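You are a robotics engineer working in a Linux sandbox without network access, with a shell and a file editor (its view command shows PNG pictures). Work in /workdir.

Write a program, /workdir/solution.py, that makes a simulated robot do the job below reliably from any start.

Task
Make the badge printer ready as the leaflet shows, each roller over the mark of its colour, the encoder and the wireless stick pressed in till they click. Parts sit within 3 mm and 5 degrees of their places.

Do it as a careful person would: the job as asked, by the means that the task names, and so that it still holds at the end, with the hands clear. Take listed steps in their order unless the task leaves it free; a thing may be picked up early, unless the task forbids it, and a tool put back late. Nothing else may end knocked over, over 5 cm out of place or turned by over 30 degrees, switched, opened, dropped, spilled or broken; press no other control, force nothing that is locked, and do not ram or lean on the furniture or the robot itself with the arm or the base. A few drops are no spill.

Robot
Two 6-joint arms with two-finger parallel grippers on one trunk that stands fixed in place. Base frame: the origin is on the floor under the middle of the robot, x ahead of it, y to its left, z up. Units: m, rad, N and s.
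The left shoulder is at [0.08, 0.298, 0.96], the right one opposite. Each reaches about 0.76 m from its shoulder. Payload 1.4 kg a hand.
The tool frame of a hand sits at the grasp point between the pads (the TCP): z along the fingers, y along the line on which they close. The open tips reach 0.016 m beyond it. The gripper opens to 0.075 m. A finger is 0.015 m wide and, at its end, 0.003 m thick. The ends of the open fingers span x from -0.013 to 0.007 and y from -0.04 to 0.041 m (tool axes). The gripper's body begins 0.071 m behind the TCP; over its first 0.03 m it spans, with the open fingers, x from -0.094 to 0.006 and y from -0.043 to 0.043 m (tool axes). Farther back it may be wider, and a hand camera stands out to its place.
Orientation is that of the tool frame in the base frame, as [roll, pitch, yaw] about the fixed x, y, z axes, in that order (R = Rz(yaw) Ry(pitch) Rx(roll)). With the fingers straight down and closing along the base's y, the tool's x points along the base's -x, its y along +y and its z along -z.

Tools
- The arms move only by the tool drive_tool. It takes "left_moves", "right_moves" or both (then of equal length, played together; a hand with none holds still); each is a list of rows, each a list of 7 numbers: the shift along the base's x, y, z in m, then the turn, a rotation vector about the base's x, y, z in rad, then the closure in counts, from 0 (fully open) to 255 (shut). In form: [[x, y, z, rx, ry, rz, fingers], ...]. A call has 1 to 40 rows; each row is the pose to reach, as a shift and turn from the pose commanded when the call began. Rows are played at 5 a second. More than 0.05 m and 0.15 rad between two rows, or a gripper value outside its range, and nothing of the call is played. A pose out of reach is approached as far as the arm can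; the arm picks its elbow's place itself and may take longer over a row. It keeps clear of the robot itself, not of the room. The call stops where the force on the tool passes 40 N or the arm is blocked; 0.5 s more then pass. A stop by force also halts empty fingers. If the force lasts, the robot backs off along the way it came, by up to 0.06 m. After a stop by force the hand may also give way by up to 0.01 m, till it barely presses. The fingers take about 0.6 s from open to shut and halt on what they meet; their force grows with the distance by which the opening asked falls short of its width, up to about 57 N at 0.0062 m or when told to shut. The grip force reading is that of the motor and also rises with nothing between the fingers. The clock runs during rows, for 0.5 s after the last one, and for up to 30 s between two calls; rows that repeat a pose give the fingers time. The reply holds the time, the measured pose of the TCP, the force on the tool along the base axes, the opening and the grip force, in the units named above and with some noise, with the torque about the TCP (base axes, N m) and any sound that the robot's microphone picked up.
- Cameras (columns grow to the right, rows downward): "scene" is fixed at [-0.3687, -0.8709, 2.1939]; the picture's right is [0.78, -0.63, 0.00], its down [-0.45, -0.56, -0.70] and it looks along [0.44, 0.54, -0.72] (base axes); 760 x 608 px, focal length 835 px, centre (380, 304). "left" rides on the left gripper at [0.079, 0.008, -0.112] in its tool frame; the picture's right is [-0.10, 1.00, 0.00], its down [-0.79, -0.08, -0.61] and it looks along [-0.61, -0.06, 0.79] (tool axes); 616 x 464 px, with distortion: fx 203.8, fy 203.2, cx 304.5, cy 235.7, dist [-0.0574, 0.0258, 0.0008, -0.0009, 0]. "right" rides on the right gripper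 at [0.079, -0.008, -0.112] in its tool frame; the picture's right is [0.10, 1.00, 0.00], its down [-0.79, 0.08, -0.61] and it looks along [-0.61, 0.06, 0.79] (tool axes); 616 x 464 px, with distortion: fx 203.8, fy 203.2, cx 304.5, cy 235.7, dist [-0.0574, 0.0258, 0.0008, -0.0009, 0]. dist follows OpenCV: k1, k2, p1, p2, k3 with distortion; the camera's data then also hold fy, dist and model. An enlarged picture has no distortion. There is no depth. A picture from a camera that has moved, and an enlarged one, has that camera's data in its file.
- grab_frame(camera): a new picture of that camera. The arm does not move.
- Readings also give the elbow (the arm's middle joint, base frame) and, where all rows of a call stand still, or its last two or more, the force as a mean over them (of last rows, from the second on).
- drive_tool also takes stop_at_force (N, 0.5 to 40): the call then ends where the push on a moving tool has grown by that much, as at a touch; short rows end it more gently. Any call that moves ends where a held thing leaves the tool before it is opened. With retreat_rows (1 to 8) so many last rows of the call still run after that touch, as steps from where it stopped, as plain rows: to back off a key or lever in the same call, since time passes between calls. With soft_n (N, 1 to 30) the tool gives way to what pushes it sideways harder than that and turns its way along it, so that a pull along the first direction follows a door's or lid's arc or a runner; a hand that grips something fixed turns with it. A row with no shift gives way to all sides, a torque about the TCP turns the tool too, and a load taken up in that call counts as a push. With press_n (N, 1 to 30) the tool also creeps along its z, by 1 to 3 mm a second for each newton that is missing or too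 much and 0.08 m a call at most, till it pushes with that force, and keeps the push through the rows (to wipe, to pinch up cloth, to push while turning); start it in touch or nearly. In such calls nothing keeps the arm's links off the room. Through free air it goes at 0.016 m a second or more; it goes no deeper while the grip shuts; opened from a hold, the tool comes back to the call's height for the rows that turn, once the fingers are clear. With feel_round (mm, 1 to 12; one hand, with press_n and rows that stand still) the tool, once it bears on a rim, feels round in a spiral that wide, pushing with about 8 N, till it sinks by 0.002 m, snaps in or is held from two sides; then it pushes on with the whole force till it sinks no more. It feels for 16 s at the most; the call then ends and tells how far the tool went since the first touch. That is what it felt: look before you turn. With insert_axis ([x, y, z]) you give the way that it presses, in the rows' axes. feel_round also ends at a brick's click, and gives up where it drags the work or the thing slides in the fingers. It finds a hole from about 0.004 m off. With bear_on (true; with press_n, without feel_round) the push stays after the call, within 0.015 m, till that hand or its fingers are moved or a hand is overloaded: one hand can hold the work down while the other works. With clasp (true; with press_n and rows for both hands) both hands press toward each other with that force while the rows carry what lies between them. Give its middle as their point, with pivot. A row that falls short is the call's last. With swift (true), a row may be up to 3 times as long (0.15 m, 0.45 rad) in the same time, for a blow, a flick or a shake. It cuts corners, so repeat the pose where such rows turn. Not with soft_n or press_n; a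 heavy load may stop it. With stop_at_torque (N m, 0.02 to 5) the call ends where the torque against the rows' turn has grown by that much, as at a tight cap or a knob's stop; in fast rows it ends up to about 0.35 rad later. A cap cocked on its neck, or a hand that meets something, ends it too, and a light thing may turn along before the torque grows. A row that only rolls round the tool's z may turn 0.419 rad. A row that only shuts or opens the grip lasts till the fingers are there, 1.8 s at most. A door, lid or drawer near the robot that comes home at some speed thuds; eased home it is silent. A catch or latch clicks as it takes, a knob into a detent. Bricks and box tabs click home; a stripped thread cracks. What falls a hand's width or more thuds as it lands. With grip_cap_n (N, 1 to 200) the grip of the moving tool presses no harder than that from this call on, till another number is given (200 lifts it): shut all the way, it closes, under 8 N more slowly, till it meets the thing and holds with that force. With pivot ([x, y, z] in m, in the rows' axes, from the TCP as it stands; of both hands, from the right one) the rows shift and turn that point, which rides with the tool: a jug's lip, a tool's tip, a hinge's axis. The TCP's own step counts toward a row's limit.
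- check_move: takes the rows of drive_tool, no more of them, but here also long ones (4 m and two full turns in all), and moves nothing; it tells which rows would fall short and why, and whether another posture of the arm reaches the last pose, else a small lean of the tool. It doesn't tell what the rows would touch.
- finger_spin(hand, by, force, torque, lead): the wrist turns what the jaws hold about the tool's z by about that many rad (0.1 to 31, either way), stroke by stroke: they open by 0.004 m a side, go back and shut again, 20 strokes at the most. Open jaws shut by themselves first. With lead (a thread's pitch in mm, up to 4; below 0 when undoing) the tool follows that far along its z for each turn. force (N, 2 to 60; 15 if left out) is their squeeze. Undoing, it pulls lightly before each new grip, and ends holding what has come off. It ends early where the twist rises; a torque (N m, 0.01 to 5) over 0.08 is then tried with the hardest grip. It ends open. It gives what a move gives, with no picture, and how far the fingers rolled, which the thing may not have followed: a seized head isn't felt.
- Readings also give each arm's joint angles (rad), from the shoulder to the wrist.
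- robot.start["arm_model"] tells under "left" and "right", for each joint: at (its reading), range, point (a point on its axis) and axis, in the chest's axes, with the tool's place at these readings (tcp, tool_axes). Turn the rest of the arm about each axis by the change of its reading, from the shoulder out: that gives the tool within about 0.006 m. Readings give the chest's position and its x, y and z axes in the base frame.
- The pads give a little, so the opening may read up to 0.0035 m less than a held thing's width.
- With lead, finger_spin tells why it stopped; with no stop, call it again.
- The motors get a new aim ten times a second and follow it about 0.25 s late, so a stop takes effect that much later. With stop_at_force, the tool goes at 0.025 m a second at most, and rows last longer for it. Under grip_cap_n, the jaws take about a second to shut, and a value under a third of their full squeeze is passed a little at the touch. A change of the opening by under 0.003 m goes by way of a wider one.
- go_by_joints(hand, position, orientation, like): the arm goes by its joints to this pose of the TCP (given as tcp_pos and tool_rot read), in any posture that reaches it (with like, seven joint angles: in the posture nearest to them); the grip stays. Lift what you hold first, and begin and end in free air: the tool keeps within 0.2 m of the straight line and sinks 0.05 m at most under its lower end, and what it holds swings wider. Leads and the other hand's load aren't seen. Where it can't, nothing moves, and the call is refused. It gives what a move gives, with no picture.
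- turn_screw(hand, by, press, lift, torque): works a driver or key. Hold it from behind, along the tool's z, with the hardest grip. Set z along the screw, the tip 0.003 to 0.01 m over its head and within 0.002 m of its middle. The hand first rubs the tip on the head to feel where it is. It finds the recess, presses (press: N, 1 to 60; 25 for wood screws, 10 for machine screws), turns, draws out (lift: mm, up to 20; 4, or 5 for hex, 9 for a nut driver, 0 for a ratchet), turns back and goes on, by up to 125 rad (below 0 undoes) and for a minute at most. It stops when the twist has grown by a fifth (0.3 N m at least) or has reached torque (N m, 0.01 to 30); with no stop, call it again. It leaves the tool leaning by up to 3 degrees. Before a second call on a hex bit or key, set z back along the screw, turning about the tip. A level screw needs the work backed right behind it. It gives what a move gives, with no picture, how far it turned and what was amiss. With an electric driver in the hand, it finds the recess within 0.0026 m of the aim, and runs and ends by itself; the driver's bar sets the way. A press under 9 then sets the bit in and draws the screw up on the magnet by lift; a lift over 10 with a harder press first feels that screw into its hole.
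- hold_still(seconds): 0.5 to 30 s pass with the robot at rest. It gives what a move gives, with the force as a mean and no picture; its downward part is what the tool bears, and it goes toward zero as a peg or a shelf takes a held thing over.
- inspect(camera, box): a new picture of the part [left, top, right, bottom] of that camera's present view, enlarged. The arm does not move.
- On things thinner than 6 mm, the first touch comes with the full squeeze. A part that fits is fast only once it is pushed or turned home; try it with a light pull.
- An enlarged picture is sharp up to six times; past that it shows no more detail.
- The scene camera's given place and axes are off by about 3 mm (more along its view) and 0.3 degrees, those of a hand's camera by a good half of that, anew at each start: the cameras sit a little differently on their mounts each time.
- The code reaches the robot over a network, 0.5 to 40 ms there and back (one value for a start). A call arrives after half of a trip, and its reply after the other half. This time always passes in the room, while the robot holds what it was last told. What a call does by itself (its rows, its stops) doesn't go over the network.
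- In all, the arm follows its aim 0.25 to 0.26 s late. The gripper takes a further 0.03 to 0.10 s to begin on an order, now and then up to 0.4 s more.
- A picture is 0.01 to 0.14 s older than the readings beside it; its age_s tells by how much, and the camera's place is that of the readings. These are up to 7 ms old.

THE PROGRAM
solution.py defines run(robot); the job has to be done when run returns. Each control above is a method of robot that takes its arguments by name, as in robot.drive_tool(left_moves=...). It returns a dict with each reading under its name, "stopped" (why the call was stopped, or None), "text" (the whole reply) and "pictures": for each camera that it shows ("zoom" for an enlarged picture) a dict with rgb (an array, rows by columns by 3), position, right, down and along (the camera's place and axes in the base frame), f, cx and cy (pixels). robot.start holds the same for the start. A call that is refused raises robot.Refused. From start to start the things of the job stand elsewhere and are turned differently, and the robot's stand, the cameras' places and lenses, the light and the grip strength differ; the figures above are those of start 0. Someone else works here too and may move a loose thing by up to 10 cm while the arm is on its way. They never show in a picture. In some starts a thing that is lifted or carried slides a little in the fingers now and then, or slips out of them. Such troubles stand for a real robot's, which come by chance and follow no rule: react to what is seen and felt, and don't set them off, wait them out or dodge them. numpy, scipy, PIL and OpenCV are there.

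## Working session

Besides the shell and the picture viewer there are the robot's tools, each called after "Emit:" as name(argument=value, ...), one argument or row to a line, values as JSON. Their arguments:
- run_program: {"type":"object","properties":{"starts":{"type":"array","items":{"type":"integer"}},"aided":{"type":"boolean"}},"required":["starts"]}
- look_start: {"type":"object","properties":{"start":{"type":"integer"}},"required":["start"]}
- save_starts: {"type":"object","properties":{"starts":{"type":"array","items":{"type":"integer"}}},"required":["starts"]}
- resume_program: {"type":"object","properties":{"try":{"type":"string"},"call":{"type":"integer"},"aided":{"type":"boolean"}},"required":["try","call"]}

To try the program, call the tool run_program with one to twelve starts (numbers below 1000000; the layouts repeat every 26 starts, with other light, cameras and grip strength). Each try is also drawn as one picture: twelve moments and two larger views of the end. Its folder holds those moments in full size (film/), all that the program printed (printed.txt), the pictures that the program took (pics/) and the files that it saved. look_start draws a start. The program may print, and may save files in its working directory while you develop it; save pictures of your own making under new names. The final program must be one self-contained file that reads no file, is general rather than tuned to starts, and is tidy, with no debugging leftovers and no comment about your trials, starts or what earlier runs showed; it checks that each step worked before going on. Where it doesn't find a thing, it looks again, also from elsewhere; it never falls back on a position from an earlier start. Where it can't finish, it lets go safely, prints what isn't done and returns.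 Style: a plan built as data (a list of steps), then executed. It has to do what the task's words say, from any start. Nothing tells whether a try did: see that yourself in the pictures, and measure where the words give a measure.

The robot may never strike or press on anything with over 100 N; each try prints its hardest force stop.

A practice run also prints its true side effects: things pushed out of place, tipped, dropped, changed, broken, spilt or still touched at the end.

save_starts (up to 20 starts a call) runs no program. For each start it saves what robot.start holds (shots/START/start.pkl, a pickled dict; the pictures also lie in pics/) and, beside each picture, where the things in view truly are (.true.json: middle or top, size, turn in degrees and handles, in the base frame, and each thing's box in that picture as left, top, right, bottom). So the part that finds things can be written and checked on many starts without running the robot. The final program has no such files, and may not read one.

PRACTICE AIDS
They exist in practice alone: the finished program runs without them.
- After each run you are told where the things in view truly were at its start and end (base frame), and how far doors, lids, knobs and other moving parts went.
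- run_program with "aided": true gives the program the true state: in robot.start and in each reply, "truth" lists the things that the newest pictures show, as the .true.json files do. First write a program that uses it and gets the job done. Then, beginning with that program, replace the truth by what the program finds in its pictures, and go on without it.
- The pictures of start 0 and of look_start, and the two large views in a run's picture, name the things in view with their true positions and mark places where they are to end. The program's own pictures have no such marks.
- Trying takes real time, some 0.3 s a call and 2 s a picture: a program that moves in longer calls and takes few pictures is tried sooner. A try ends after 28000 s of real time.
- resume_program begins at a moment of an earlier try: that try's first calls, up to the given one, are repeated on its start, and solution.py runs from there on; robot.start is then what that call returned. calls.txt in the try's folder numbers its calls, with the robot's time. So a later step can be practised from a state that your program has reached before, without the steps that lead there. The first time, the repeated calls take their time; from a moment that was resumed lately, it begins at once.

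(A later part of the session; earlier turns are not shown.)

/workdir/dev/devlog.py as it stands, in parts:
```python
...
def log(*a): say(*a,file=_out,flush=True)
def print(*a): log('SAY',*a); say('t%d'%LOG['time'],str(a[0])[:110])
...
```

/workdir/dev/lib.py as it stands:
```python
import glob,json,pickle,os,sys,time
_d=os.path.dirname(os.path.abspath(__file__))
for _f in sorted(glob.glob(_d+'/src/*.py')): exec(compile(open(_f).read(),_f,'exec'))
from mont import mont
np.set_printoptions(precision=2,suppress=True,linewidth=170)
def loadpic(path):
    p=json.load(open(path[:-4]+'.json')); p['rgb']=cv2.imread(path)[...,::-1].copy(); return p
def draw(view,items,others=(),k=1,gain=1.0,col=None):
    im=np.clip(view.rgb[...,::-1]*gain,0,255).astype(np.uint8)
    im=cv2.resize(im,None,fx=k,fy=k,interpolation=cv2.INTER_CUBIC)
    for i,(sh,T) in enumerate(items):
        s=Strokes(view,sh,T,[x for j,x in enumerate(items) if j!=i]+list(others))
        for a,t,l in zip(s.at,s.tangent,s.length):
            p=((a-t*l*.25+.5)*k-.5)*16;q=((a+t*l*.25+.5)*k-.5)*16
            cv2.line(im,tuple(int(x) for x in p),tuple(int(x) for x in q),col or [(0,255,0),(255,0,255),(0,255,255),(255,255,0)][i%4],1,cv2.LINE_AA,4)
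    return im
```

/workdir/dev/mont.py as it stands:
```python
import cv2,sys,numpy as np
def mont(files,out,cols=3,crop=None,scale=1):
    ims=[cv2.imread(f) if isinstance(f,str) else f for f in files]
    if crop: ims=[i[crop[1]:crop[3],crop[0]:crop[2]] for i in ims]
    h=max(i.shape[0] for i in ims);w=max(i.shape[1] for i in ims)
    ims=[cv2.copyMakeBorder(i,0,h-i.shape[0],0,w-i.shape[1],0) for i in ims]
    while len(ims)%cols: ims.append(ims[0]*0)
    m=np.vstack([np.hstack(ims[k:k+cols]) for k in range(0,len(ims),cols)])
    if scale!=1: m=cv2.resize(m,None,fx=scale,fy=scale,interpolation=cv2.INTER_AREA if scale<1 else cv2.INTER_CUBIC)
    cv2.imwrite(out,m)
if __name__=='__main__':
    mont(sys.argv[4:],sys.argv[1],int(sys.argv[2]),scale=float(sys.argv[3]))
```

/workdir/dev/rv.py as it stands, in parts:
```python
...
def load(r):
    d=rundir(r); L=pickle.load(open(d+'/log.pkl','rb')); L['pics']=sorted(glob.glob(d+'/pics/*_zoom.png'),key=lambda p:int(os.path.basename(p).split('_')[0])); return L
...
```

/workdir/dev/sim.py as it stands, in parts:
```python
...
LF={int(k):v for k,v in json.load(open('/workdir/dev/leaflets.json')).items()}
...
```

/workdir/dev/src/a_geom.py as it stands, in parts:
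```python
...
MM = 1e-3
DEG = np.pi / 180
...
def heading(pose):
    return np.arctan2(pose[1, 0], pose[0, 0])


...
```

```bash
cd /workdir/dev; cat src/g_find.py; cat sim.py; cat t53.py t56.py t57.py t58.py
```

```text
# ---------------------------------------------------------------- finding things

CELL = 1.5 * MM


def rectangles(view, height, half, paints, covered, near=None, count=3):
    """The likeliest poses of a level rectangle of some paints at some height, outside some shapes and perhaps near a place."""
    colours = cv2.GaussianBlur(view.soft, (0, 0), 0.9)
    tints = tint(colours) - view.grey
    like = np.max([likeness(tints, PAINT_NAMES.index(paint), 0.55) for paint in paints], 0).astype(np.float32)
    for shape, pose in covered:
        pixels, depth = view.project(carry(pose, shape.corners))
        if np.sum(depth > 0.03) > 2:
            cv2.fillConvexPoly(like, cv2.convexHull(pixels[depth > 0.03].astype(np.int32)), 0)
    like[[0, -1]] = like[:, [0, -1]] = 0
    layers = np.dstack([np.log(colours + 6), like])
    eye, along = view.pose[:3, 3], view.rays(view.size[None] / 2)[0]
    middle, cells = (eye + along * (eye[2] - height) / max(-along[2], 0.6), 440) if near is None else (near, 190)
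    lens = np.array([[view.f, 0, view.centre[0]], [0, view.f, view.centre[1]], [0, 0, 1]])
    grid = np.array([[CELL, 0, -CELL * cells / 2], [0, CELL, -CELL * cells / 2], [0, 0, 0], [0, 0, 1]])
    sides = np.round(np.array(half) / CELL).astype(int)
    slack, found = 3 + 2 * (sides.max() > 22), []
    for yaw in np.linspace(0, np.pi / 2, 9 + sides.max() // 5, endpoint=False):
        plane = flat(*middle[:2], height, yaw) @ grid
        top = cv2.warpPerspective(layers, lens @ (inv(view.pose) @ plane)[:3], (cells, cells),
                                  flags=cv2.INTER_LINEAR | cv2.WARP_INVERSE_MAP, borderMode=cv2.BORDER_REPLICATE)
        across, down = (cv2.transform(cv2.Sobel(top, -1, *order) ** 2, np.array([[1.0, 1, 1, 0]])) for order in ((1, 0), (0, 1)))
        upright = cv2.dilate(across / (across + 8 * down + 0.12), np.ones((1, slack)))
        level = cv2.dilate(down / (down + 8 * across + 0.12), np.ones((slack, 1)))
        for quarter, (a, b) in enumerate((sides, sides[::-1])):
            walls, floors = cv2.blur(upright, (1, 2 * b - 1)) + 0.1, cv2.blur(level, (2 * a - 1, 1)) + 0.1
            score = np.roll(walls, a, 1) * np.roll(walls, -a, 1) * np.roll(floors, b, 0) * np.roll(floors, -b, 0)
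            score = np.sqrt(score) * cv2.blur(top[..., 3], (2 * a - 1, 2 * b - 1)) ** 2
            for _ in range(count):
                _, best, _, (u, v) = cv2.minMaxLoc(score)
                cv2.circle(score, (u, v), int(min(a, b)), 0, -1)
                found.append((best, flat(*(plane @ (u, v, 1))[:3], yaw + quarter * np.pi / 2)))
    chosen = []
    for score, pose in sorted(found, key=lambda option: -option[0]):
        steps = [offset(other, pose) for _, other in chosen]
        if score > 0.08 and all(norm(step[:2]) > min(half) or abs(np.sin(step[5])) > 0.5 for step in steps):
            chosen.append((score, pose))
            if len(chosen) == count:
                break
    return chosen


def guesses(view, shape, faces, floor, covered, near):
    """Poses at which a shape may rest at some height in a view, each with its promise from 0 to 1."""
    lopsided = any(norm(centre[:2]) > MM for centre, *_ in faces)
    for centre, half, paints, stance in faces:
        bottom = carry(stance, shape.corners)[:, 2].min()
        for score, pose in rectangles(view, floor - bottom + centre[2], half, paints, covered, near):
            for flip in (np.eye(4), HALF_TURN)[:1 + lopsided]:
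                yield min(score / 0.55, 1) ** 0.4, pose @ flip @ frame(-centre) @ stance


def limits(across, along, height, tilt, yaw):
    return np.array([across * MM, along * MM, height * MM, tilt * DEG, tilt * DEG, yaw * DEG])


def level_doubt(mm, degrees, pose=np.eye(4)):
    """The doubt about something that stands on the table, in the axes of its pose."""
    axes = adjoint(frame(rotation=pose[:3, :3]))
    return axes.T @ np.diag(limits(mm, mm, 0.3, 0.1, degrees) ** 2) @ axes


def clash(thing, pose, other):
    """Whether a thing at some pose would be where another is."""
    relative = inv(other.pose) @ pose
    return any(first.bulk.gap(carry(step, second.core)).min() < -0.004
               for first, second, step in ((other, thing, relative), (thing, other, inv(relative))))


DOUBTFUL, FAIR, SURE = 0.33, 0.45, 0.55
SURPRISE, VAGUE = spread(3.5, 0.6), 12 * MM
# What a part may rest on near where it fell: the height, the doubt that this adds, and the odds.
FLOORS = [(TABLE, 0, 1.0), (TABLE + 0.01, spread(8, 12), 0.8), (TABLE + (DECK + 5) * MM, spread(8, 12), 0.8)]
# The things that are easiest to tell come first, and are then kept out of the search for the others.
SEARCH_ORDER = ["roller rest", "ribbon cassette", "hood", "stick stand", "card weight", "encoder", "feed roller",
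                "cleaning roller", "wireless stick", "hopper lid", "hopper", "card stack", "catcher"]
# Rounds of looking: for the left and the right hand x, y, z, then the angles of hand_rotation in degrees.
# The first two cover the table, the third shows what lies behind the printer.
LOOKOUTS = [
    [(0.49, 0.42, 1.05, 0, 35), (0.49, -0.14, 1.05, 0, 35)],
    [(0.36, 0.42, 1.02, 0, 14), (0.36, -0.14, 1.02, 0, 14)],
    [(0.6, 0.32, 0.99, 0, 28, 90), (0.59, -0.18, 0.99, 0, 30, -90)],
    [(0.52, 0.22, 1.0, -10, 26), (0.48, -0.36, 1.0, -10, 26)],
    [(0.47, 0.56, 1.0, 15, 26), (0.47, -0.02, 1.0, 15, 26)],
    [(0.36, 0.26, 0.98, 0, 14), (0.34, -0.34, 0.98, 0, 14)],
    [(0.33, 0.56, 0.98, 15, 14), (0.33, 0.0, 0.98, 15, 14)],
]
WHOLE, HALVES = [108, 10, 508, 310], ([50, 30, 350, 255], [266, 30, 566, 255])


class Bench:
    """The arms, the things on the table, and all that has to do with seeing them."""

    def __init__(self, robot):
        self.belief = Belief()
        self.arms = [Arm(robot, name, self.belief) for name in SIDES]
        self.printer, self.leaflet = make_printer(), make_leaflet()
        self.parts = {part.name: part for part in make_parts(self.printer)}
        self.holders = make_holders(self.parts)
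        self.stock = [self.printer, self.leaflet, *self.holders, *self.parts.values()]
        self.fitted, self.ground = self.printer.load, np.zeros((0, 2))

    def things(self, but=None):
        return [thing for thing in self.stock if thing.pose is not None and thing is not but]

    def scene(self, *but):
        return [(thing.shape, thing.pose) for thing in self.things() if thing not in but]

    def scene_for(self, part):
        """The other things as they will stand when it is a part's turn."""
        poses = {thing: thing.pose for thing in self.things()}
        for earlier in takewhile(lambda other: other is not part, self.parts.values()):
            poses[earlier] = poses[earlier.base] @ earlier.place
        return [(thing.shape, pose) for thing, pose in poses.items() if thing is not part]

    def blocks(self, but=None):
        return [(thing.shape if thing is self.leaflet else thing.block, thing.pose) for thing in self.things(but)]

    def holder_of(self, part):
        return next((holder for holder in self.holders if part in holder.load), None)

    def loose(self):
        """The things that stand on the table by themselves, in the order of the search."""
        return sorted((thing for thing in self.stock[2:] if thing not in self.fitted and not self.holder_of(thing)),
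                      key=lambda thing: SEARCH_ORDER.index(thing.name))

    def put(self, thing, pose, doubt, carrier=None):
        thing.pose = pose
        self.belief.renew(thing, doubt)
        if carrier:
            self.belief.tie(thing, carrier)

    def forget(self, thing):
        for each in (thing, *thing.load):
            each.pose, each.merit = None, 0.0

    def observe(self, arm, view, thing, widely=True):
        """Takes in what a picture from an arm's present pose tells about a thing; gives the merit of that."""
        view.pose = arm.tool @ arm.mount
        shape, others = thing.loaded()[0], self.scene(thing, *thing.load) + arm.body()
        doubt = self.belief.doubt(arm, thing.pose, thing)
        vague = np.diag(doubt)[:3].max() > VAGUE ** 2
        fit = (align_widely if vague else align)([view], shape, thing.pose, doubt, others)
        if vague and fit.merit < FAIR:
            return 0.0
        if widely and 0 < fit.quality < 0.55:
            to_thing = adjoint(inv(thing.pose) @ arm.tool)
            wider = align([view], shape, thing.pose, doubt + to_thing @ SURPRISE @ to_thing.T, others)
            if wider.quality > max(fit.quality + 0.1, 0.35) and wider.count > 6:
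                self.belief.fade(arm, 1.0, np.pad(SURPRISE, (0, 6)))
                fit = wider
        if fit.quality < 0.3 or fit.count < 6:
            return 0.0
        self.belief.learn(arm, thing, fit)
        return fit.merit

    def in_sight(self, arm, thing):
        """Whether the other things and the hand leave half of a thing open to an arm's camera."""
        eye = (arm.tool @ arm.mount)[:3, 3]
        rays = carry(thing.pose, thing.core) - eye
        return np.mean(cast(self.scene(thing, *thing.load) + arm.body(), eye, unit(rays))[0] > norm(rays, axis=1)) > 0.5

    def sightings(self, arm, view, thing):
        """The places in a view where a thing may be, each as merit, guess, its doubt, fit, and the things in the way."""
        view.pose = arm.tool @ arm.mount
        shape, faces = thing.loaded()
        sure = [(other.shape, other.pose) for other in self.things(thing)
                if (self.holder_of(other) or other).merit >= SURE and other not in thing.load]
        areas = [(*FLOORS[0], sure, None)] + [(*floor, [], thing.fell_at) for floor in FLOORS if thing.fell_at is not None]
        for floor, looseness, odds, covered, near in areas:
            for promise, guess in guesses(view, shape, faces, floor, covered + arm.body()[:1], near):
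                ray, rough = unit(carry(inv(guess), view.pose[:3, 3])), np.zeros((6, 6))
                rough[:3, :3] = (np.eye(3) - np.outer(ray, ray)) / (4 * MM) ** 2
                rough[3:, 3:] = np.outer(guess[2, :3], guess[2, :3]) / (4 * DEG) ** 2
                unseen = level_doubt(40, 30, guess) + looseness
                fit = align([view], shape, guess, inv(inv(self.belief.doubt(arm, guess) + unseen) + rough), sure + arm.body())
                rivals = [other for other in [self.printer] + (self.loose() if floor == TABLE else [])
                          if other is not thing and other.pose is not None and clash(thing, fit.pose, other)]
                yield odds * promise * fit.merit, guess, unseen, fit, rivals

    def search(self, views, thing, least):
        """Takes the best sighting of a thing, if that is better than the last and than any other at its place."""
        options = [(*sighting, arm, view) for arm, view in views for sighting in self.sightings(arm, view, thing)]
        for merit, guess, unseen, fit, rivals, arm, view in sorted(options, key=lambda option: -option[0]):
            if merit > max([least, thing.merit] + [other.merit + (other is self.printer) for other in rivals]):
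                for other in rivals:
                    self.forget(other)
                self.put(thing, guess, unseen)
                self.belief.learn(arm, thing, fit)
                for part, place in thing.load.items():
                    self.put(part, thing.pose @ place, level_doubt(1, 1), thing)
                thing.merit = max([merit] + [self.observe(*other, thing) for other in views if other[1] is not view])
                return

    def search_leaflet(self, views):
        """Tries the leaflet at places behind the printer."""
        for arm, view in views:
            view.pose = arm.tool @ arm.mount
        others = self.scene(self.leaflet) + [piece for arm in self.arms for piece in arm.body()]
        fit = max((align([view for _, view in views], self.leaflet.shape, self.printer.pose @ flat(x, y, 0, yaw * DEG),
                         level_doubt(20, 4) + spread(1, 0.3), others)
                   for x, y, yaw in product((0.19, 0.24, 0.29), (-0.1, -0.05, 0, 0.05, 0.1), (-7, 7))),
                  key=lambda fit: fit.quality * fit.count)
        merit = fit.quality * fit.count / (fit.count + 15)
        if merit > self.leaflet.merit:
            self.put(self.leaflet, fit.pose, level_doubt(1, 0.1), self.printer)
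            self.leaflet.merit = merit

    def study(self, views):
        """Looks in pictures from the arms' present poses for what is known, and then for all that is not sure."""
        for thing in [self.printer] + self.loose():
            if thing.pose is not None:
                thing.merit = max(thing.merit, *[self.observe(arm, view, thing) for arm, view in views])
        if self.printer.merit < SURE:
            self.search(views, self.printer, FAIR)
        if self.printer.pose is None:
            return
        self.printer.merit = 1.0
        if self.leaflet.merit < FAIR:
            self.search_leaflet(views)
        for least in (SURE, DOUBTFUL):
            for thing in self.loose():
                if thing.merit < SURE:
                    self.search(views, thing, least)

    def look_round(self, lookouts):
        goals = {arm: frame(row[:3], hand_rotation(*np.radians(row[3:]))) for arm, row in zip(self.arms, lookouts)}
        for arm in sorted(self.arms, key=lambda arm: arm.side * (arm.tool[1, 3] - goals[arm][1, 3])):
            if arm.grey is None:
                arm.go_to(goals[arm])
                arm.grey = arm.picture(WHOLE).grey
                arm.find_fingers()
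                arm.set_fingers(0)
            else:
                arm.opening = 0
                arm.travel(goals[arm], self.blocks())
        self.study([(arm, arm.picture(half)) for arm in self.arms for half in HALVES])

    def survey(self):
        """Looks from one place after another until all that is needed has been found."""
        for thing in self.loose():
            thing.merit = min(thing.merit, FAIR)
        for count, lookouts in enumerate(LOOKOUTS + LOOKOUTS[:2]):
            self.look_round(lookouts)
            needed = [self.printer] + [thing for thing in self.loose() if thing.load or thing not in self.holders]
            if count and all(thing.merit >= FAIR for thing in needed):
                break
        missing = [thing.name for thing in needed if thing.pose is None]
        if missing:
            raise Stuck("not found: " + ", ".join(missing))
        self.ground = np.concatenate([self.ground] + [carry(thing.pose, thing.block.corners)[:, :2] for thing in self.things()])
from lib import *
D=os.path.dirname(os.path.abspath(__file__)) if '__file__' in globals() else '.'
LAY={int(k):v for k,v in json.load(open('/workdir/dev/layouts.json')).items()}
LAY[4].update({'badge printer':dict(centre=[0.58,0.13,.79],yaw=-90),'stick stand':dict(LAY[4]['wireless stick'])})
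LAY[8].update({'badge printer':dict(centre=[0.53,0.18,.79],yaw=-90)})
LF={int(k):v for k,v in json.load(open('/workdir/dev/leaflets.json')).items()}
NAMES={'feed roller':'feed roller','cleaning roller':'cleaning roller','encoder':'card encoder','ribbon cassette':'ribbon cassette','hood':'printer hood','hopper':'card hopper','card stack':'blank card stack','card weight':'card weight','hopper lid':'hopper lid','catcher':'card catcher','wireless stick':'wireless stick','printer':'badge printer','roller rest':'roller rest','stick stand':'stick stand'}
class R:
    def __init__(s,n): s.start=pickle.load(open('/workdir/shots/%d/start.pkl'%n,'rb'))
def world(s):
    L=LAY[s%26]; b=Bench(R(s))
    for t in b.stock:
        if t.name=='leaflet': x,y,a=LF[s%26]; t.pose=b.printer.pose@flat(x*MM,y*MM,0,a*DEG); continue
        e=L[NAMES[t.name]]; c=e['centre']
        t.pose=flat(c[0],c[1],{'feed roller':.757,'cleaning roller':.757,'wireless stick':.75}.get(t.name,.74),(e['yaw']+90)*DEG)
    b.ground=np.concatenate([carry(t.pose,t.block.corners)[:,:2] for t in b.things()])
    return b
def descr(m,T):
    q=postures(m.arm.side,T)
    return 't%d%s/b%d'%(np.arccos(-T[2,2])/DEG+.5,'du'[int(T[2,0]>0)],q[2]/DEG)
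if __name__=='__main__':
  for s in [int(a) for a in sys.argv[1:]] or range(20):
    b=world(s); t0=time.time(); out=[]
    for p in b.parts.values():
        seat=p.seat(); o=p.name.split()[-1][:4]+':'
        for leg in range(3):
            m=plan_move(p,b.arms,b.things(),b.ground)
            if m is None: o+='FAIL'; break
            p.pose=m.target.pose; seated=norm(p.pose[:2,3]-seat[:2,3])<.002; drop=p.pose[2,3]-seat[2,3] if seated else 0
            o+='%s%.1f w%d %s>%s'%(m.arm.name[0].upper(),m.cost,m.met_width/MM+.5,descr(m,m.source.pose@m.met),descr(m,m.target.pose@m.held))+' STAND'*int(m.target.pose[2,2]<.5)+(' d%d'%(drop/MM+.5) if drop>1e-4 else '')+(' skew%d/%d'%((np.arctan2(m.met[1,1],m.met[0,1])/DEG+45.5)%90-45,round(np.arcsin(m.met[2,1])/DEG)) if m.met_width!=m.held_width else '')
            if seated: break
            o+=' + '
        if m is None or m.cost>3.5 or leg: out.append(o)
        p.pose=seat
    print(s,'P(%.2f,%.2f)'%tuple(b.printer.pose[:2,3]),'%.0fs'%(time.time()-t0),' | '.join(out),flush=True)
def taking_cost(part,pose,grasps,arms,obstacles,bound):
    least=np.inf
    for arm in arms:
        station=Station(arm,part,grasps,pose,obstacles,True); station.examine(np.flatnonzero(grasps.costs+station.costs<bound)); least=min(least,np.min(grasps.costs+station.costs))
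    return least
from sim import *
def solve(b,p):
    o=''; seat=p.seat(); t0=time.time()
    for leg in range(4):
        m=plan_move(p,b.arms,b.things(),b.ground)
        if m is None: o+='FAIL'; break
        p.pose=m.target.pose; seated=m.target.drop is not None
        o+='%s%.1f w%d %s>%s'%(m.arm.name[0].upper(),m.cost,m.met_width/MM+.5,descr(m,m.source.pose@m.met),descr(m,m.target.pose@m.held))+' up%d'%np.argmax(np.abs(m.target.pose[2,:3]))+' skew'*int(m.met_width!=m.held_width)
        if seated: break
        o+=' + '
    return o+' %.0fs'%(time.time()-t0)
def at_turn(s,name):
    b=world(s); part=b.parts[name]
    for p in b.parts.values():
        if p is part: break
        p.pose=p.seat()
    part.fall(); return b,part
if __name__=='__main__':
  if sys.argv[1]=='known':
    b,p=at_turn(7,'feed roller'); p.pose=flat(.509,-.118+.012,.751,87*DEG); print(b.holders[1].pose[:2,3],b.printer.pose[:2,3]); p.pose[0,3]=b.printer.pose[0,3]-.079; print(solve(b,p))
    b,p=at_turn(4,'card stack'); p.pose=flat(.379,-.239,.767,0)@spin(1,np.pi/2)@frame((0,0,-.01)); print(solve(b,p))
  else:
    name=sys.argv[1]; rng=np.random.default_rng(1)
    for s in map(int,sys.argv[2:]):
        b,p=at_turn(s,name); home=p.pose; spots=free_spots(p,b.things(),b.ground)
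        if p.tumbles: spots=spots[np.abs(spots[:,2,2])<.5]
        spots=spots[norm(spots[:,:2,3]-home[:2,3],axis=1)<.12]
        for k in rng.choice(len(spots),3):
            p.pose=spots[k]; print(s,name,np.round(p.pose[:2,3],2),'up',np.round(p.pose[2,:3]),'z->%d'%(np.arctan2(p.pose[1,2],p.pose[0,2])/DEG),solve(b,p),flush=True)
from t53 import *
for L in map(int,sys.argv[1:]):
  b=world(L); p=b.parts['card stack']
  for q in b.parts.values():
    if q is p: break
    q.pose=q.seat()
  obs=b.scene(p); g=Grasps.of(p); rows=[]
  for s in seat_stations(b.arms,p,g,obs):
    s.examine(np.flatnonzero(np.isfinite(s.costs))); c=g.costs+s.costs
    for k in np.argsort(c)[:30]:
        if np.isfinite(c[k]): rows.append((c[k],s.arm.name,s.drop,g.held_widths[k],np.round(g.held[k][:3,3]/MM),np.round(s.arm.joints_for(s.tools[k])/DEG),int(np.arccos(-s.tools[k][2,2])/DEG+.5),'du'[int(s.tools[k][2,0]>0)]))
  rows.sort(key=lambda r:r[0]); seen=set(); print(L,p.seat()[:2,3])
  for r in rows:
    key=(r[1],r[3],r[6],r[7])
    if key not in seen: seen.add(key); print('  %.1f'%r[0],*r[1:])
  sp=free_spots(p,b.things(),b.ground); seats=seat_stations(b.arms,p,g,obs); h=hope(seats,sp)
  for n in np.argsort(h)[:400:20]:
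    m=best_move([Station(a,p,g,sp[n],obs,True) for a in b.arms],seats)
    print('   spot %.1f'%h[n],np.round(sp[n][:2,3],3),np.round(sp[n][2,:3]),'%.0f'%(heading(sp[n])/DEG),m and '%.1f'%m.cost)
from t53 import *
for L in map(int,sys.argv[1:]):
  b=world(L); p=b.parts['card stack']
  for q in b.parts.values():
    if q is p: break
    q.pose=q.seat()
  obs=b.scene(p); g=Grasps.of(p); print(L,p.seat()[:2,3])
  for lean in (0,2,4,6):
    rows=[]
    for arm in b.arms:
      for rank,drop in enumerate(p.drops):
        for flip in (np.eye(4),HALF_TURN):
          s=Station(arm,p,g,shifted(p.seat()@spin(1,-lean*DEG)@flip,UP*drop),obs,False,.3*rank,drop)
          s.examine(np.flatnonzero(np.isfinite(s.costs))); c=g.costs+s.costs
          for k in np.argsort(c)[:60]:
            if np.isfinite(c[k]): rows.append((c[k],s.arm.name,s.drop,g.held_widths[k],np.round(g.held[k][:3,3]/MM),np.round(s.arm.joints_for(s.tools[k])/DEG),int(np.arccos(-s.tools[k][2,2])/DEG+.5),'du'[int(s.tools[k][2,0]>0)]))
    rows.sort(key=lambda r:r[0]); seen=set(); print(' lean',lean)
    for r in rows:
      key=(r[1],r[3],r[6]//15,r[7])
      if key not in seen and len(seen)<4: seen.add(key); print('    %.1f'%r[0],*r[1:])
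# noisy offline shove sequences, then the move plan
from t53 import *
s=int(sys.argv[1]); name=sys.argv[2]
for seed in map(int,sys.argv[3:]):
    rng=np.random.default_rng(seed); b=world(s); part=b.parts[name]
    for t in b.things():
        if t is not b.printer: t.pose=t.pose@flat(*rng.normal(size=2)*.001,0,0)
    later=b.scene_for(part); print('seed',seed)
    for k in range(14):
        t0=time.time(); bound=min(EASY+k,HARD) if k else HARD
        if any(can_take(part,part.pose,Grasps.of(part,a),b.arms,later,bound) for a in ((),b.arms)): break
        r=plan_shove(part,b.arms,b.things(),b.ground,later)
        if r is None: print('   none %.0fs'%(time.time()-t0)); break
        sh,arm,tool=r; T=part.pose@tool
        print('  at',np.round(part.pose[:2,3],3),'%.0f'%(heading(part.pose)/DEG),'top' if not sh.depth else 'side',np.round(sh.point*1000),np.round(part.pose[:3,:3]@sh.way*1000)[:2],'tilt %.0f'%(np.arccos(-T[2,2])/DEG),np.round(arm.joints_for(T)/DEG),'%.0fs'%(time.time()-t0),flush=True)
        over=unit(sh.way)*.008*(not sh.depth)
        part.pose=part.pose@frame(over)@sh.poses[-1]@flat(*rng.normal(size=2)*.003,0,rng.normal()*.05)
    for q in b.parts.values():
        if q is part: break
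        q.pose=q.seat()
    print('  end',np.round(part.pose[:2,3],3),solve(b,part),flush=True)
```

```bash
cd /workdir/dev; cat lay.py; ls /workdir/shots/20/pics; python -c "
import json
d=json.load(open('/workdir/shots/21/pics/000_scene.true.json')); print(type(d)); print(str(d)[:600])"; for r in 028_start20 028_start21 029_start22 029_start23 029_start24 029_start25; do echo $r; grep FOUND /workdir/runs/$r/log.txt | head -1 | cut -c1-700; done; cat devlog.py
```

```text
import glob,json,pickle,re
L={}
for f in sorted(glob.glob('../shots/*/pics/*.true.json')):
    s=int(f.split('/')[2])%26; d=json.load(open(f)); d=d if isinstance(d,list) else d.get('things',d)
    for t in d:
        n=t['name']
        if 'leaflet' in n or 'instruction' in n:
            if t['centre'][1]>0.6: continue
        L.setdefault(s,{})[n]=t
for f in glob.glob('../runs/010*/data.pkl'):
    for n,t in pickle.load(open(f,'rb'))['T'].items(): L[int(re.search(r'start(\d+)',f)[1])%26].setdefault(n,t)
json.dump(L,open('layouts.json','w'))
print(sorted(set(n for l in L.values() for n in l)))
for s in sorted(L):
    l=L[s]; p=l.get('badge printer',{}).get('centre'); print(s,p,len(l),[(t['centre'],t['size'],t['yaw'],t['tilt']) for n,t in l.items() if 'leaflet' in n])
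000_left.json
000_left.png
000_left.true.json
000_right.json
000_right.png
000_right.true.json
000_scene.json
000_scene.png
000_scene.true.json
<class 'dict'>
{'time_s': 0.0, 'things': [{'name': 'feed roller', 'centre': [0.498, 0.133, 0.757], 'size': [0.022, 0.076, 0.022], 'yaw': -97.0, 'tilt': 13, 'foot_top_z': [0.744, 0.77], 'box': [282, 266, 323, 287]}, {'name': 'cleaning roller', 'centre': [0.504, 0.18, 0.757], 'size': [0.016, 0.076, 0.016], 'yaw': -97.0, 'tilt': 12, 'foot_top_z': [0.747, 0.766], 'box': [272, 249, 313, 267]}, {'name': 'ribbon cassette', 'centre': [0.552, 0.349, 0.754], 'size': [0.13, 0.058, 0.028], 'yaw': -110.0, 'tilt': 0, 'foot_top_z': [0.74, 0.768], 'box': [255, 163, 295, 224]}, {'name': 'printer hood', 'centre': [0.75, 0.368
028_start20
028_start21
029_start22
029_start23
029_start24
029_start25
FOUND printer [531.7 86.0 0.3], leaflet [772.1 142.8 -16.5], roller rest [344.8 235.6 -2.6], stick stand [351.6 126.2 149.7], feed roller [340.5 211.5 -2.1], cleaning roller [345.9 259.5 -2.6], encoder [331.7 64.8 96.1], ribbon cassette [387.7 420.3 76.2], hood [571.5 479.3 167.8], hopper [678.5 -182.9 119.5], card stack [492.0 -202.6 104.4], card weight [390.8 -331.2 70.6], hopper lid [321.3 -70.3 135.7], catcher [367.3 -205.1 126.7], wireless stick [351.6 126.2 149.7]

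# ======== development only
import pickle, time, traceback, sys
np.set_printoptions(precision=2,suppress=True,linewidth=200)
_out=open('log.txt','w'); say=print
def log(*a): say(*a,file=_out,flush=True)
def print(*a): log('SAY',*a); say('t%d'%LOG['time'],str(a[0])[:110])
SC=np.r_[[1/MM]*3,[1/DEG]*3]
LOG=dict(n=0,fits=[],moves=[],calls=0,time=0,rounds=[])
def f6(v): return '['+' '.join('%.1f'%x for x in v)+']'
def wrap(cls,name,after):
    old=getattr(cls,name)
    def new(self,*a,**k):
        r=old(self,*a,**k); after(self,r,*a,**k); return r
    setattr(cls,name,new)
wrap(Job,'__init__',lambda s,r,robot: LOG.update(job=s))
def _pic(self,r,box): LOG['n']+=1; r.n=LOG['n']
wrap(Arm,'picture',_pic)
_align=align
def align(views,shape,prior,cov,others=(),**k):
    fit=_align(views,shape,prior,cov,others,**k)
    who=sys._getframe(1); who=(who.f_back if who.f_code.co_name.startswith('<') else who).f_code.co_name
    if who in ('sightings','search_leaflet','max','align_widely'): return fit
    job=LOG['job']; names={id(t.shape):t.name for t in job.stock}; names[id(HAND_BODY)]='body'
    for g in range(77): names[id(fingers(g))]=g
    nm=names.get(id(shape)) or next((h.name for h in job.holders if shape.solids[0] is h.shape.solids[0]),'?'); n=getattr(views[0],'n',0)
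    if fit.count: log('    pic%d %s q%.2f n%d d%s sd%s'%(n,nm,fit.quality,fit.count,f6(offset(prior,fit.pose)*SC),f6(np.sqrt(np.diag(cov))*SC)))
    LOG['fits'].append(dict(n=n,name=nm,who=who,cam=views[0].pose,grey=views[0].grey,prior=prior,cov=cov,others=[(names.get(id(s)),T) for s,T in others],pose=fit.pose,q=fit.quality))
    return fit
_aw=align_widely
def align_widely(views,shape,prior,cov,others):
    fit=_aw(views,shape,prior,cov,others)
    if fit.count: log('    pic%d WIDE q%.2f n%d d%s sd%s'%(getattr(views[0],'n',0),fit.quality,fit.count,f6(offset(prior,fit.pose)*SC),f6(np.sqrt(np.diag(cov))*SC)))
    return fit
def _study(self,r,views):
    log('ROUND',[v.n for a,v in views],' '.join('%s%.2f'%(t.name.split()[-1][:4],t.merit) for t in self.stock if t.merit and t not in self.fitted))
    LOG['rounds'].append(dict(views=[dict(n=v.n,arm=a.name,cam=a.tool@a.mount,tool=a.tool,grey=a.grey,motors=a.motors,mount=a.mount) for a,v in views],poses={t.name:t.pose for t in self.things()}))
wrap(Bench,'study',_study)
wrap(Bench,'survey',lambda s,r: log('FOUND',', '.join('%s %s'%(t.name,f6([*t.pose[:2,3]/MM,heading(t.pose)/DEG])) for t in s.things())))
_follow=Arm.follow
def follow(self,route,pace,push=None,urge=0.0):
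    free=pace!=.004
    q0=self.joints.copy(); sag=self.sag.copy(); st=self.sticking.copy(); r=_follow(self,route,pace,push,urge)
    T=self.frames(route[-1])[-1]; way=np.sign(route[-1]-route[-2])
    LOG['moves'].append(dict(arm=self.name,q0=q0,want=route[-1],got=self.joints.copy(),motors=self.motors.copy(),way=way,sag=sag,st=st,free=free,pace=pace,held=self.held and self.held.name,n=LOG['n']))
    log('  %s p%d%s dq%s miss%s mm%s gap%.1f t%.0f c%d'%(self.name[0],pace/MM,'' if push is None else ' push%d'%-push[2],f6((route[-1]-q0)/DEG),f6((self.joints-route[-1])/DEG),f6((self.tool[:3,3]-T[:3,3])/MM),self.gap/MM,LOG['time'],LOG['calls']),
          'REL'+f6(offset(self.held.seat(),self.held.pose)*SC) if self.held and norm(self.held.pose[:2,3]-self.held.seat()[:2,3])<.03 else '')
    return r
Arm.follow=follow
def _call(self,reply,control,**k):
    LOG['calls']+=1; LOG['time']=reply.get('time',LOG['time'])
    x=[l for l in reply.get('text','').split('\n') if not l.startswith(('left','right','time','chest','stops so far'))]
    if control!='inspect' and (x or reply.get('stopped')): log('   !!',x)
wrap(Arm,'call',_call)
wrap(Arm,'set_fingers',lambda s,r,o: log('  fingers %.1f -> %.1f'%(o/MM,s.gap/MM)))
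_plan=plan_move
def plan_move(part,*a):
    t0=time.time(); m=_plan(part,*a)
    if m is None: log('PLAN',part.name,'none'); return m
    d=lambda T: 'tilt%d%s q%s'%(np.arccos(-T[2,2])/DEG+.5,'du'[int(T[2,0]>0)],np.round(m.arm.joints_for(T)/DEG).astype(int))
    sk=' skew%d/%d'%((np.arctan2(m.met[1,1],m.met[0,1])/DEG+45.5)%90-45,round(np.arcsin(m.met[2,1])/DEG)) if m.met_width!=m.held_width else ''
    log('PLAN',part.name,m.arm.name,'cost%.1f w%d gap %d%s'%(m.cost,m.met_width/MM+.5,m.gap/MM,sk),d(m.source.pose@m.met),'->',d(m.target.pose@m.held),'to',f6(m.target.pose[:3,3]*1000),'STAND'*int(m.target.pose[2,2]<.5),'c%d'%LOG['calls'],'%.1fs'%(time.time()-t0))
    return m
_rel=plan_release
def plan_release(arm,*a):
    s=_rel(arm,*a); log('RELEASE',s and 'cost%.1f gap%d drop%s at%s'%(s.costs[0],s.gaps[0]/MM,s.drop,f6([*s.pose[:2,3]/MM,heading(s.pose)/DEG])),'wanted',f6([*a[2][:2,3]/MM,heading(a[2])/DEG]))
    if a[3] and (s is None or s.drop is None): say('t%d'%LOG['time'],'regrasp',arm.held.name)
    return s
def _seated(self,r,arm,part):
    T=part.seat()@half_turns(part.seat(),part.pose); d=offset(T,part.pose)*SC; log('DONE',part.name,r,f6(d),'t%d'%LOG['time'])
wrap(Job,'is_seated',_seated)
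_run=run
def run(robot):
    try: _run(robot)
    except Exception: say(traceback.format_exc()[-600:])
    finally: pickle.dump({k:v for k,v in LOG.items() if k!='job'},open('log.pkl','wb'))
_shv=plan_shove
def plan_shove(part,*a):
    t0=time.time(); r=_shv(part,*a)
    if r is None: log('SHOVE none'); return r
    sh,arm,tool=r; T=part.pose@tool; E=part.pose@sh.poses[-1]
    log('SHOVE',part.name,arm.name,'side' if sh.depth else 'top','from',f6([*part.pose[:2,3]/MM,heading(part.pose)/DEG]),'to',f6([*E[:2,3]/MM,heading(E)/DEG]),'at',f6(sh.point/MM),'tilt%d'%(np.arccos(-T[2,2])/DEG),np.round(arm.joints_for(T)/DEG),'c%d'%LOG['calls'],'%.0fs'%(time.time()-t0))
    return r
wrap(Job,'shove',lambda s,r,part,*a: log('SHOVED',f6([*part.pose[:2,3]/MM,heading(part.pose)/DEG])))
```

```bash
cd /workdir/dev; cp layouts.json layouts_bak.json; python lay.py | tail -7; cd ..; for r in 028_start20 028_start21 029_start22 029_start23 029_start24 029_start25; do echo $r; ls runs/$r | tr '\n' ' '; grep -a FOUND runs/$r/log.txt | head -1 | cut -c1-100; done; ls runs | tail -12
```

```text
19 [0.48, 0.28, 0.79] 14 []
20 [0.53, 0.23, 0.79] 14 []
21 None 12 []
22 None 13 []
23 [0.58, -0.07, 0.79] 14 []
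24 None 13 []
25 [0.53, 0.08, 0.79] 14 []
028_start20
calls.txt film film.png log.pkl log.txt pics printed.txt solution.py 028_start21
calls.txt film film.png log.pkl log.txt pics printed.txt solution.py 029_start22
calls.txt film film.png log.pkl log.txt pics printed.txt solution.py 029_start23
calls.txt film film.png log.pkl log.txt pics printed.txt solution.py 029_start24
calls.txt film film.png log.pkl log.txt pics printed.txt solution.py 029_start25
calls.txt film film.png log.pkl log.txt pics printed.txt solution.py FOUND printer [531.7 86.0 0.3], leaflet [772.1 142.8 -16.5], roller rest [344.8 235.6 -2.6], stick s
027_start80
027_start85
027_start86
027_start89
028_start111
028_start115
028_start20
028_start21
029_start22
029_start23
029_start24
029_start25
```

```bash
cd /workdir; for r in 028_start20 028_start21 029_start22 029_start23 029_start24 029_start25; do echo $r; wc runs/$r/log.txt; head -c 300 runs/$r/log.txt; echo; cat runs/$r/printed.txt | head -20; done
```

```text
028_start20
  674 11965 64058 runs/028_start20/log.txt
    pic2 75 q0.73 n66 d[-1.7 -1.4 1.8 -0.0 0.0 0.0] sd[2.4 2.4 2.4 0.1 0.1 0.1]
  fingers 0.0 -> 0.0
    pic4 75 q0.75 n68 d[-1.2 -0.1 0.7 0.0 0.0 0.0] sd[2.4 2.4 2.4 0.1 0.1 0.1]
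  fingers 0.0 -> 0.0
    pic6 printer q0.52 n32 d[0.1 0.2 0.1 -0.0 0.0 -0.0] sd[0.5 1.0 0.4 0.2 0.2 0.1]
    pic6 printe
t818 The printer is ready.
028_start21
  381  6572 35110 runs/028_start21/log.txt
    pic2 75 q0.67 n61 d[-0.4 0.1 0.2 0.0 0.0 0.0] sd[2.4 2.4 2.4 0.1 0.1 0.1]
  fingers 0.0 -> 0.0
    pic4 75 q0.69 n60 d[-1.3 0.4 0.7 -0.0 0.0 0.0] sd[2.4 2.4 2.4 0.1 0.1 0.1]
  fingers 0.0 -> 0.0
    pic5 WIDE q0.64 n221 d[-8.3 10.8 -0.8 1.4 -1.2 0.2] sd[33.6 34.2 26.9 2.3 3.4 3.8]
    pic7 print
t403 Stopped: no grasp reaches it. Not done: put the blank cards into the hopper; lay the weight on the cards; put 
029_start22
  1042  19073 102251 runs/029_start22/log.txt
    pic2 75 q0.73 n64 d[0.9 -1.7 -3.4 -0.1 0.0 0.0] sd[2.4 2.4 2.4 0.1 0.1 0.1]
  fingers 0.0 -> 0.0
    pic4 75 q0.67 n60 d[0.2 0.7 1.1 0.0 0.0 0.0] sd[2.4 2.4 2.4 0.1 0.1 0.1]
  fingers 0.0 -> 0.0
    pic6 printer q0.55 n14 d[-0.5 -0.2 -0.0 0.0 0.0 -0.0] sd[2.7 0.7 0.4 0.2 0.2 0.1]
    pic8 WIDE q
t478 encoder: it does not go in
t1092 The printer is ready.
029_start23
  819 15197 80341 runs/029_start23/log.txt
    pic2 75 q0.65 n58 d[1.7 -0.4 -1.0 -0.0 0.0 -0.0] sd[2.4 2.4 2.4 0.1 0.1 0.1]
  fingers 0.0 -> 0.0
    pic4 75 q0.76 n69 d[-1.3 -0.4 0.9 -0.0 0.0 -0.0] sd[2.4 2.4 2.4 0.1 0.1 0.1]
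  fingers 0.0 -> 0.0
    pic5 WIDE q0.50 n84 d[-10.3 7.8 -9.1 2.2 -1.4 -2.7] sd[34.0 32.3 25.4 2.3 3.4 3.9]
    pic5 
t270 regrasp ribbon cassette
t731 hood: it does not go in
t868 Stopped: no grasp reaches it. Not done: put the blank cards into the hopper; lay the weight on the cards; put 
029_start24
  826 14908 79440 runs/029_start24/log.txt
    pic2 75 q0.73 n66 d[-3.3 -2.6 3.4 0.1 0.0 -0.0] sd[2.4 2.4 2.4 0.1 0.1 0.1]
  fingers 0.0 -> 0.0
    pic4 75 q0.69 n62 d[2.0 -1.6 -1.6 0.0 0.0 0.0] sd[2.4 2.4 2.4 0.1 0.1 0.1]
  fingers 0.0 -> 0.0
    pic6 printer q0.56 n65 d[-0.2 -0.2 -0.0 0.0 -0.0 0.0] sd[2.5 1.7 0.8 0.2 0.2 0.1]
    pic8 WIDE
t917 The printer is ready.
029_start25
  814 14369 77601 runs/029_start25/log.txt
    pic2 75 q0.61 n57 d[2.8 0.3 0.5 0.0 0.0 -0.0] sd[2.4 2.4 2.4 0.1 0.1 0.1]
  fingers 0.0 -> 0.0
    pic4 75 q0.60 n53 d[0.2 1.2 -1.1 0.1 0.0 -0.0] sd[2.4 2.4 2.4 0.1 0.1 0.1]
  fingers 0.0 -> 0.0
    pic5 WIDE q0.51 n201 d[6.5 -15.1 14.1 -1.8 0.3 -0.7] sd[32.4 29.7 21.1 2.3 3.4 3.8]
    pic5 prin
t91 feed roller: it slipped out of the fingers
t443 hopper: it has been moved
t505 card stack: it slipped out of the fingers
t745 catcher: it slipped out of the fingers
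t899 The printer is ready.
```

```bash
cd /workdir/dev; cat > t60.py <<'E'
from lib import *
L=json.load(open('layouts.json')); LF=json.load(open('leaflets.json'))
for r in '028_start20 028_start21 029_start22 029_start23 029_start24 029_start25'.split():
    s=r.split('start')[1]; d=pickle.load(open('/workdir/runs/%s/log.pkl'%r,'rb'))
    P=d['rounds'][1]['poses'] if len(d['rounds'])>1 else d['rounds'][0]['poses']
    for k in range(min(3,len(d['rounds']))):
        if len(d['rounds'][k]['poses'])>=len(P) and k<3 and s!='25': P=d['rounds'][k]['poses']
    rel=inv(P['printer'])@P['leaflet']; LF[s]=[rel[0,3]/MM,rel[1,3]/MM,heading(rel)/DEG]
    print(s,np.round(P['printer'][:2,3],3),np.round(LF[s]),sorted(set(L['0'])-set(L[s])),len(P), L[s].get('badge printer',{}).get('centre'))
    if 'badge printer' not in L[s]:
        L[s]['badge printer']=dict(centre=[*{'21':(.63,-.02),'22':(.53,.18),'24':(.58,.23)}[s],.79],yaw=-90)
    if 'stick stand' not in L[s]: L[s]['stick stand']=dict(L[s]['wireless stick'])
json.dump(L,open('layouts.json','w')); json.dump(LF,open('leaflets.json','w'))
E
python t60.py; sed -i 's/or range(20)/or range(26)/' sim.py; python - <<'E'
import json
L=json.load(open('/workdir/dev/layouts.json'))
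for s in range(26):
    l=L[str(s)]; print(s,l.get('badge printer',{}).get('centre'),len(l))
E
```

```text
20 [0.54 0.22] [266. -12.  11.] [] 15 [0.53, 0.23, 0.79]
21 [ 0.64 -0.02] [273.  25.   5.] ['badge printer', 'stick stand'] 15 None
22 [0.53 0.18] [299.  53.  -1.] ['badge printer'] 12 None
23 [ 0.59 -0.06] [258. -27.  -2.] [] 15 [0.58, -0.07, 0.79]
24 [0.56 0.23] [278. -29.  -5.] ['badge printer'] 15 None
25 [0.54 0.08] [241.  56. -17.] [] 15 [0.53, 0.08, 0.79]
0 [0.53, 0.23, 0.79] 14
1 [0.53, 0.18, 0.79] 14
2 [0.58, 0.03, 0.79] 14
3 [0.58, 0.03, 0.79] 14
4 None 12
5 [0.58, 0.13, 0.79] 14
6 [0.53, 0.23, 0.79] 14
7 [0.58, -0.07, 0.79] 14
8 None 13
9 [0.58, 0.03, 0.79] 14
10 [0.58, 0.13, 0.79] 14
11 [0.58, 0.23, 0.79] 14
12 [0.58, 0.03, 0.79] 14
13 [0.53, 0.18, 0.79] 14
14 [0.53, 0.18, 0.79] 14
15 [0.63, 0.08, 0.79] 14
16 [0.63, 0.13, 0.79] 14
17 [0.53, 0.13, 0.79] 15
18 [0.58, 0.13, 0.79] 14
19 [0.48, 0.28, 0.79] 14
20 [0.53, 0.23, 0.79] 14
21 [0.63, -0.02, 0.79] 14
22 [0.53, 0.18, 0.79] 14
23 [0.58, -0.07, 0.79] 14
24 [0.58, 0.23, 0.79] 14
25 [0.53, 0.08, 0.79] 14
```

```bash
cd /workdir/dev; time python t57.py 21 23 7; time python t56.py 21
```

```text
21 [ 0.63 -0.15]
 lean 0
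 lean 2
 lean 4
 lean 6
23 [ 0.58 -0.2 ]
 lean 0
 lean 2
    5.0 right 0.042 0.054 [-0. 23. 26.] [ -2.  67.  26.  86. -40.  87.] 40 u
    5.1 right 0.042 0.054 [-0. 22. 25.] [ -3.  69.  26.  86. -45.  86.] 45 u
    6.3 right 0.042 0.054 [  0. -22.  24.] [  1.  64.  25.  87. -55. -88.] 55 d
    6.4 right 0.042 0.054 [  0. -21.  24.] [ -0.  66.  25.  88. -60. -90.] 60 d
 lean 4
    3.4 right 0.042 0.054 [-0.  2. 24.] [ -2.  63.  30.  84. -30.  87.] 30 u
    3.5 right 0.042 0.054 [-0.  3. 25.] [ -1.  62.  30.  85. -25.  89.] 25 u
    4.0 right 0.036000000000000004 0.054 [ 0.  6. 24.] [  2.  60.  30.  84. -40. -87.] 40 d
    4.0 right 0.036000000000000004 0.054 [ 0.  7. 23.] [  1.  61.  30.  85. -45. -89.] 45 d
 lean 6
    2.1 right 0.024 0.054 [-0. -5. 27.] [  6.  56.  37.  78. -29. -84.] 31 d
    2.2 right 0.042 0.054 [-0. -4. 25.] [ -0.  58.  36.  81. -20.  90.] 21 u
    2.2 right 0.042 0.054 [-0. -6. 24.] [ -3.  60.  35.  80. -30.  86.] 31 u
    2.3 right 0.024 0.054 [-0. -4. 25.] [  7.  56.  36.  78. -24. -82.] 26 d
7 [ 0.58 -0.2 ]
 lean 0
 lean 2
    5.0 right 0.042 0.054 [-0. 23. 26.] [ -2.  67.  26.  86. -40.  87.] 40 u
    5.1 right 0.042 0.054 [-0. 22. 25.] [ -3.  69.  26.  86. -45.  86.] 45 u
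    6.3 right 0.042 0.054 [  0. -22.  24.] [  1.  64.  25.  87. -55. -88.] 55 d
    6.4 right 0.042 0.054 [  0. -21.  24.] [ -0.  66.  25.  88. -60. -90.] 60 d
 lean 4
    3.4 right 0.042 0.054 [-0.  2. 24.] [ -2.  63.  30.  84. -30.  87.] 30 u
    3.5 right 0.042 0.054 [-0.  3. 25.] [ -1.  62.  30.  85. -25.  89.] 25 u
    4.0 right 0.036000000000000004 0.054 [ 0.  6. 24.] [  2.  60.  30.  84. -40. -87.] 40 d
    4.0 right 0.036000000000000004 0.054 [ 0.  7. 23.] [  1.  61.  30.  85. -45. -89.] 45 d
 lean 6
    2.1 right 0.024 0.054 [-0. -5. 27.] [  6.  56.  37.  78. -29. -84.] 31 d
    2.2 right 0.042 0.054 [-0. -4. 25.] [ -0.  58.  36.  81. -20.  90.] 21 u
    2.2 right 0.042 0.054 [-0. -6. 24.] [ -3.  60.  35.  80. -30.  86.] 31 u
    2.3 right 0.024 0.054 [-0. -4. 25.] [  7.  56.  36.  78. -24. -82.] 26 d
21 [ 0.63 -0.15]
   spot inf [0.43 0.06] [0. 0. 1.] 158 None
   spot inf [ 0.45 -0.29] [0. 0. 1.] -135 None
   spot inf [ 0.45 -0.27] [0. 0. 1.] -45 None
   spot inf [ 0.45 -0.22] [0. 0. 1.] 68 None
   spot inf [ 0.48 -0.29] [0. 0. 1.] 0 None
   spot inf [ 0.48 -0.27] [0. 0. 1.] 90 None
   spot inf [ 0.48 -0.24] [0. 0. 1.] 180 None
   spot inf [ 0.48 -0.22] [0. 0. 1.] -90 None
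   spot inf [ 0.5  -0.29] [0. 0. 1.] 45 None
   spot inf [ 0.5  -0.27] [0. 0. 1.] 135 None
   spot inf [ 0.5  -0.24] [0. 0. 1.] -113 None
   spot inf [ 0.5  -0.17] [0. 0. 1.] 158 None
   spot inf [0.5  0.26] [0. 0. 1.] 90 None
   spot inf [ 0.53 -0.29] [0. 0. 1.] -135 None
   spot inf [ 0.53 -0.27] [0. 0. 1.] -45 None
   spot inf [0.53 0.28] [0. 0. 1.] -90 None
   spot inf [ 0.55 -0.32] [0. 0. 1.] 0 None
   spot inf [ 0.55 -0.29] [0. 0. 1.] 180 None
   spot inf [0.55 0.26] [0. 0. 1.] -113 None
   spot inf [0.55 0.31] [0. 0. 1.] 45 None
real	0m39.807s
user	1m14.279s
sys	0m1.417s

real	0m13.692s
user	0m24.847s
sys	0m0.814s
```

```bash
cd /workdir/dev; time python sim.py 21 23 7 20 22 24 25
```

```text
21 P(0.63,-0.02) 196s roll:L3.7 w16 t55d/b120>t55d/b37 d3 | cass:L4.0 w29 t50d/b91>t50d/b48 d3 | stac:FAIL | catc:R5.5 w60 t45d/b49>t45d/b74 + L1.2 w3 t35d/b49>t35d/b47
23 P(0.58,-0.07) 36s enco:R4.3 w20 t31d/b66>t30d/b42 d3 skew0/-10 | cass:L6.0 w58 t0d/b103>t0d/b85 + R3.4 w29 t40d/b44>t40d/b47 d3 | hood:L3.9 w14 t75d/b99>t75d/b43 | stac:R3.9 w54 t20u/b80>t21u/b32 d42 | catc:R6.8 w3 t55d/b39>t55d/b98 + L0.9 w3 t30d/b60>t30d/b51
7 P(0.58,-0.07) 34s roll:L3.5 w16 t10d/b70>t10d/b56 + R0.9 w16 t30d/b71>t30d/b49 d3 | cass:L3.8 w29 t45d/b106>t45d/b44 d3 | stac:FAIL | catc:R4.3 w60 t30d/b49>t30d/b102 + L0.9 w3 t30d/b87>t30d/b51
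20 P(0.53,0.23) 44s stac:R4.3 w54 t35d/b51>t35d/b60 + L1.0 w54 t30d/b50>t30d/b43 d24 | catc:R3.7 w60 t35d/b45>t35d/b109 + L0.0 w60 t0d/b51>t0d/b52
22 P(0.53,0.18) 14s catc:R2.6 w60 t5d/b50>t5d/b86 + L0.0 w60 t0d/b53>t0d/b51
24 P(0.58,0.23) 42s hood:L5.9 w14 t65d/b45>t65d/b85 + L0.4 w56 t30d/b51>t30d/b60 | hopp:R5.4 w60 t45d/b48>t45d/b96 + L1.3 w2 t35d/b50>t35d/b47 | stac:L5.1 w54 t40d/b99>t40d/b31 d42 | weig:R3.4 w10 t0d/b66>t0d/b57 + L0.9 w28 t30d/b56>t30d/b47 | catc:R4.1 w60 t20u/b52>t20u/b81 + L0.8 w3 t25d/b53>t25d/b54
25 P(0.53,0.08) 4s 
real	6m12.667s
user	10m43.876s
sys	0m4.827s
```

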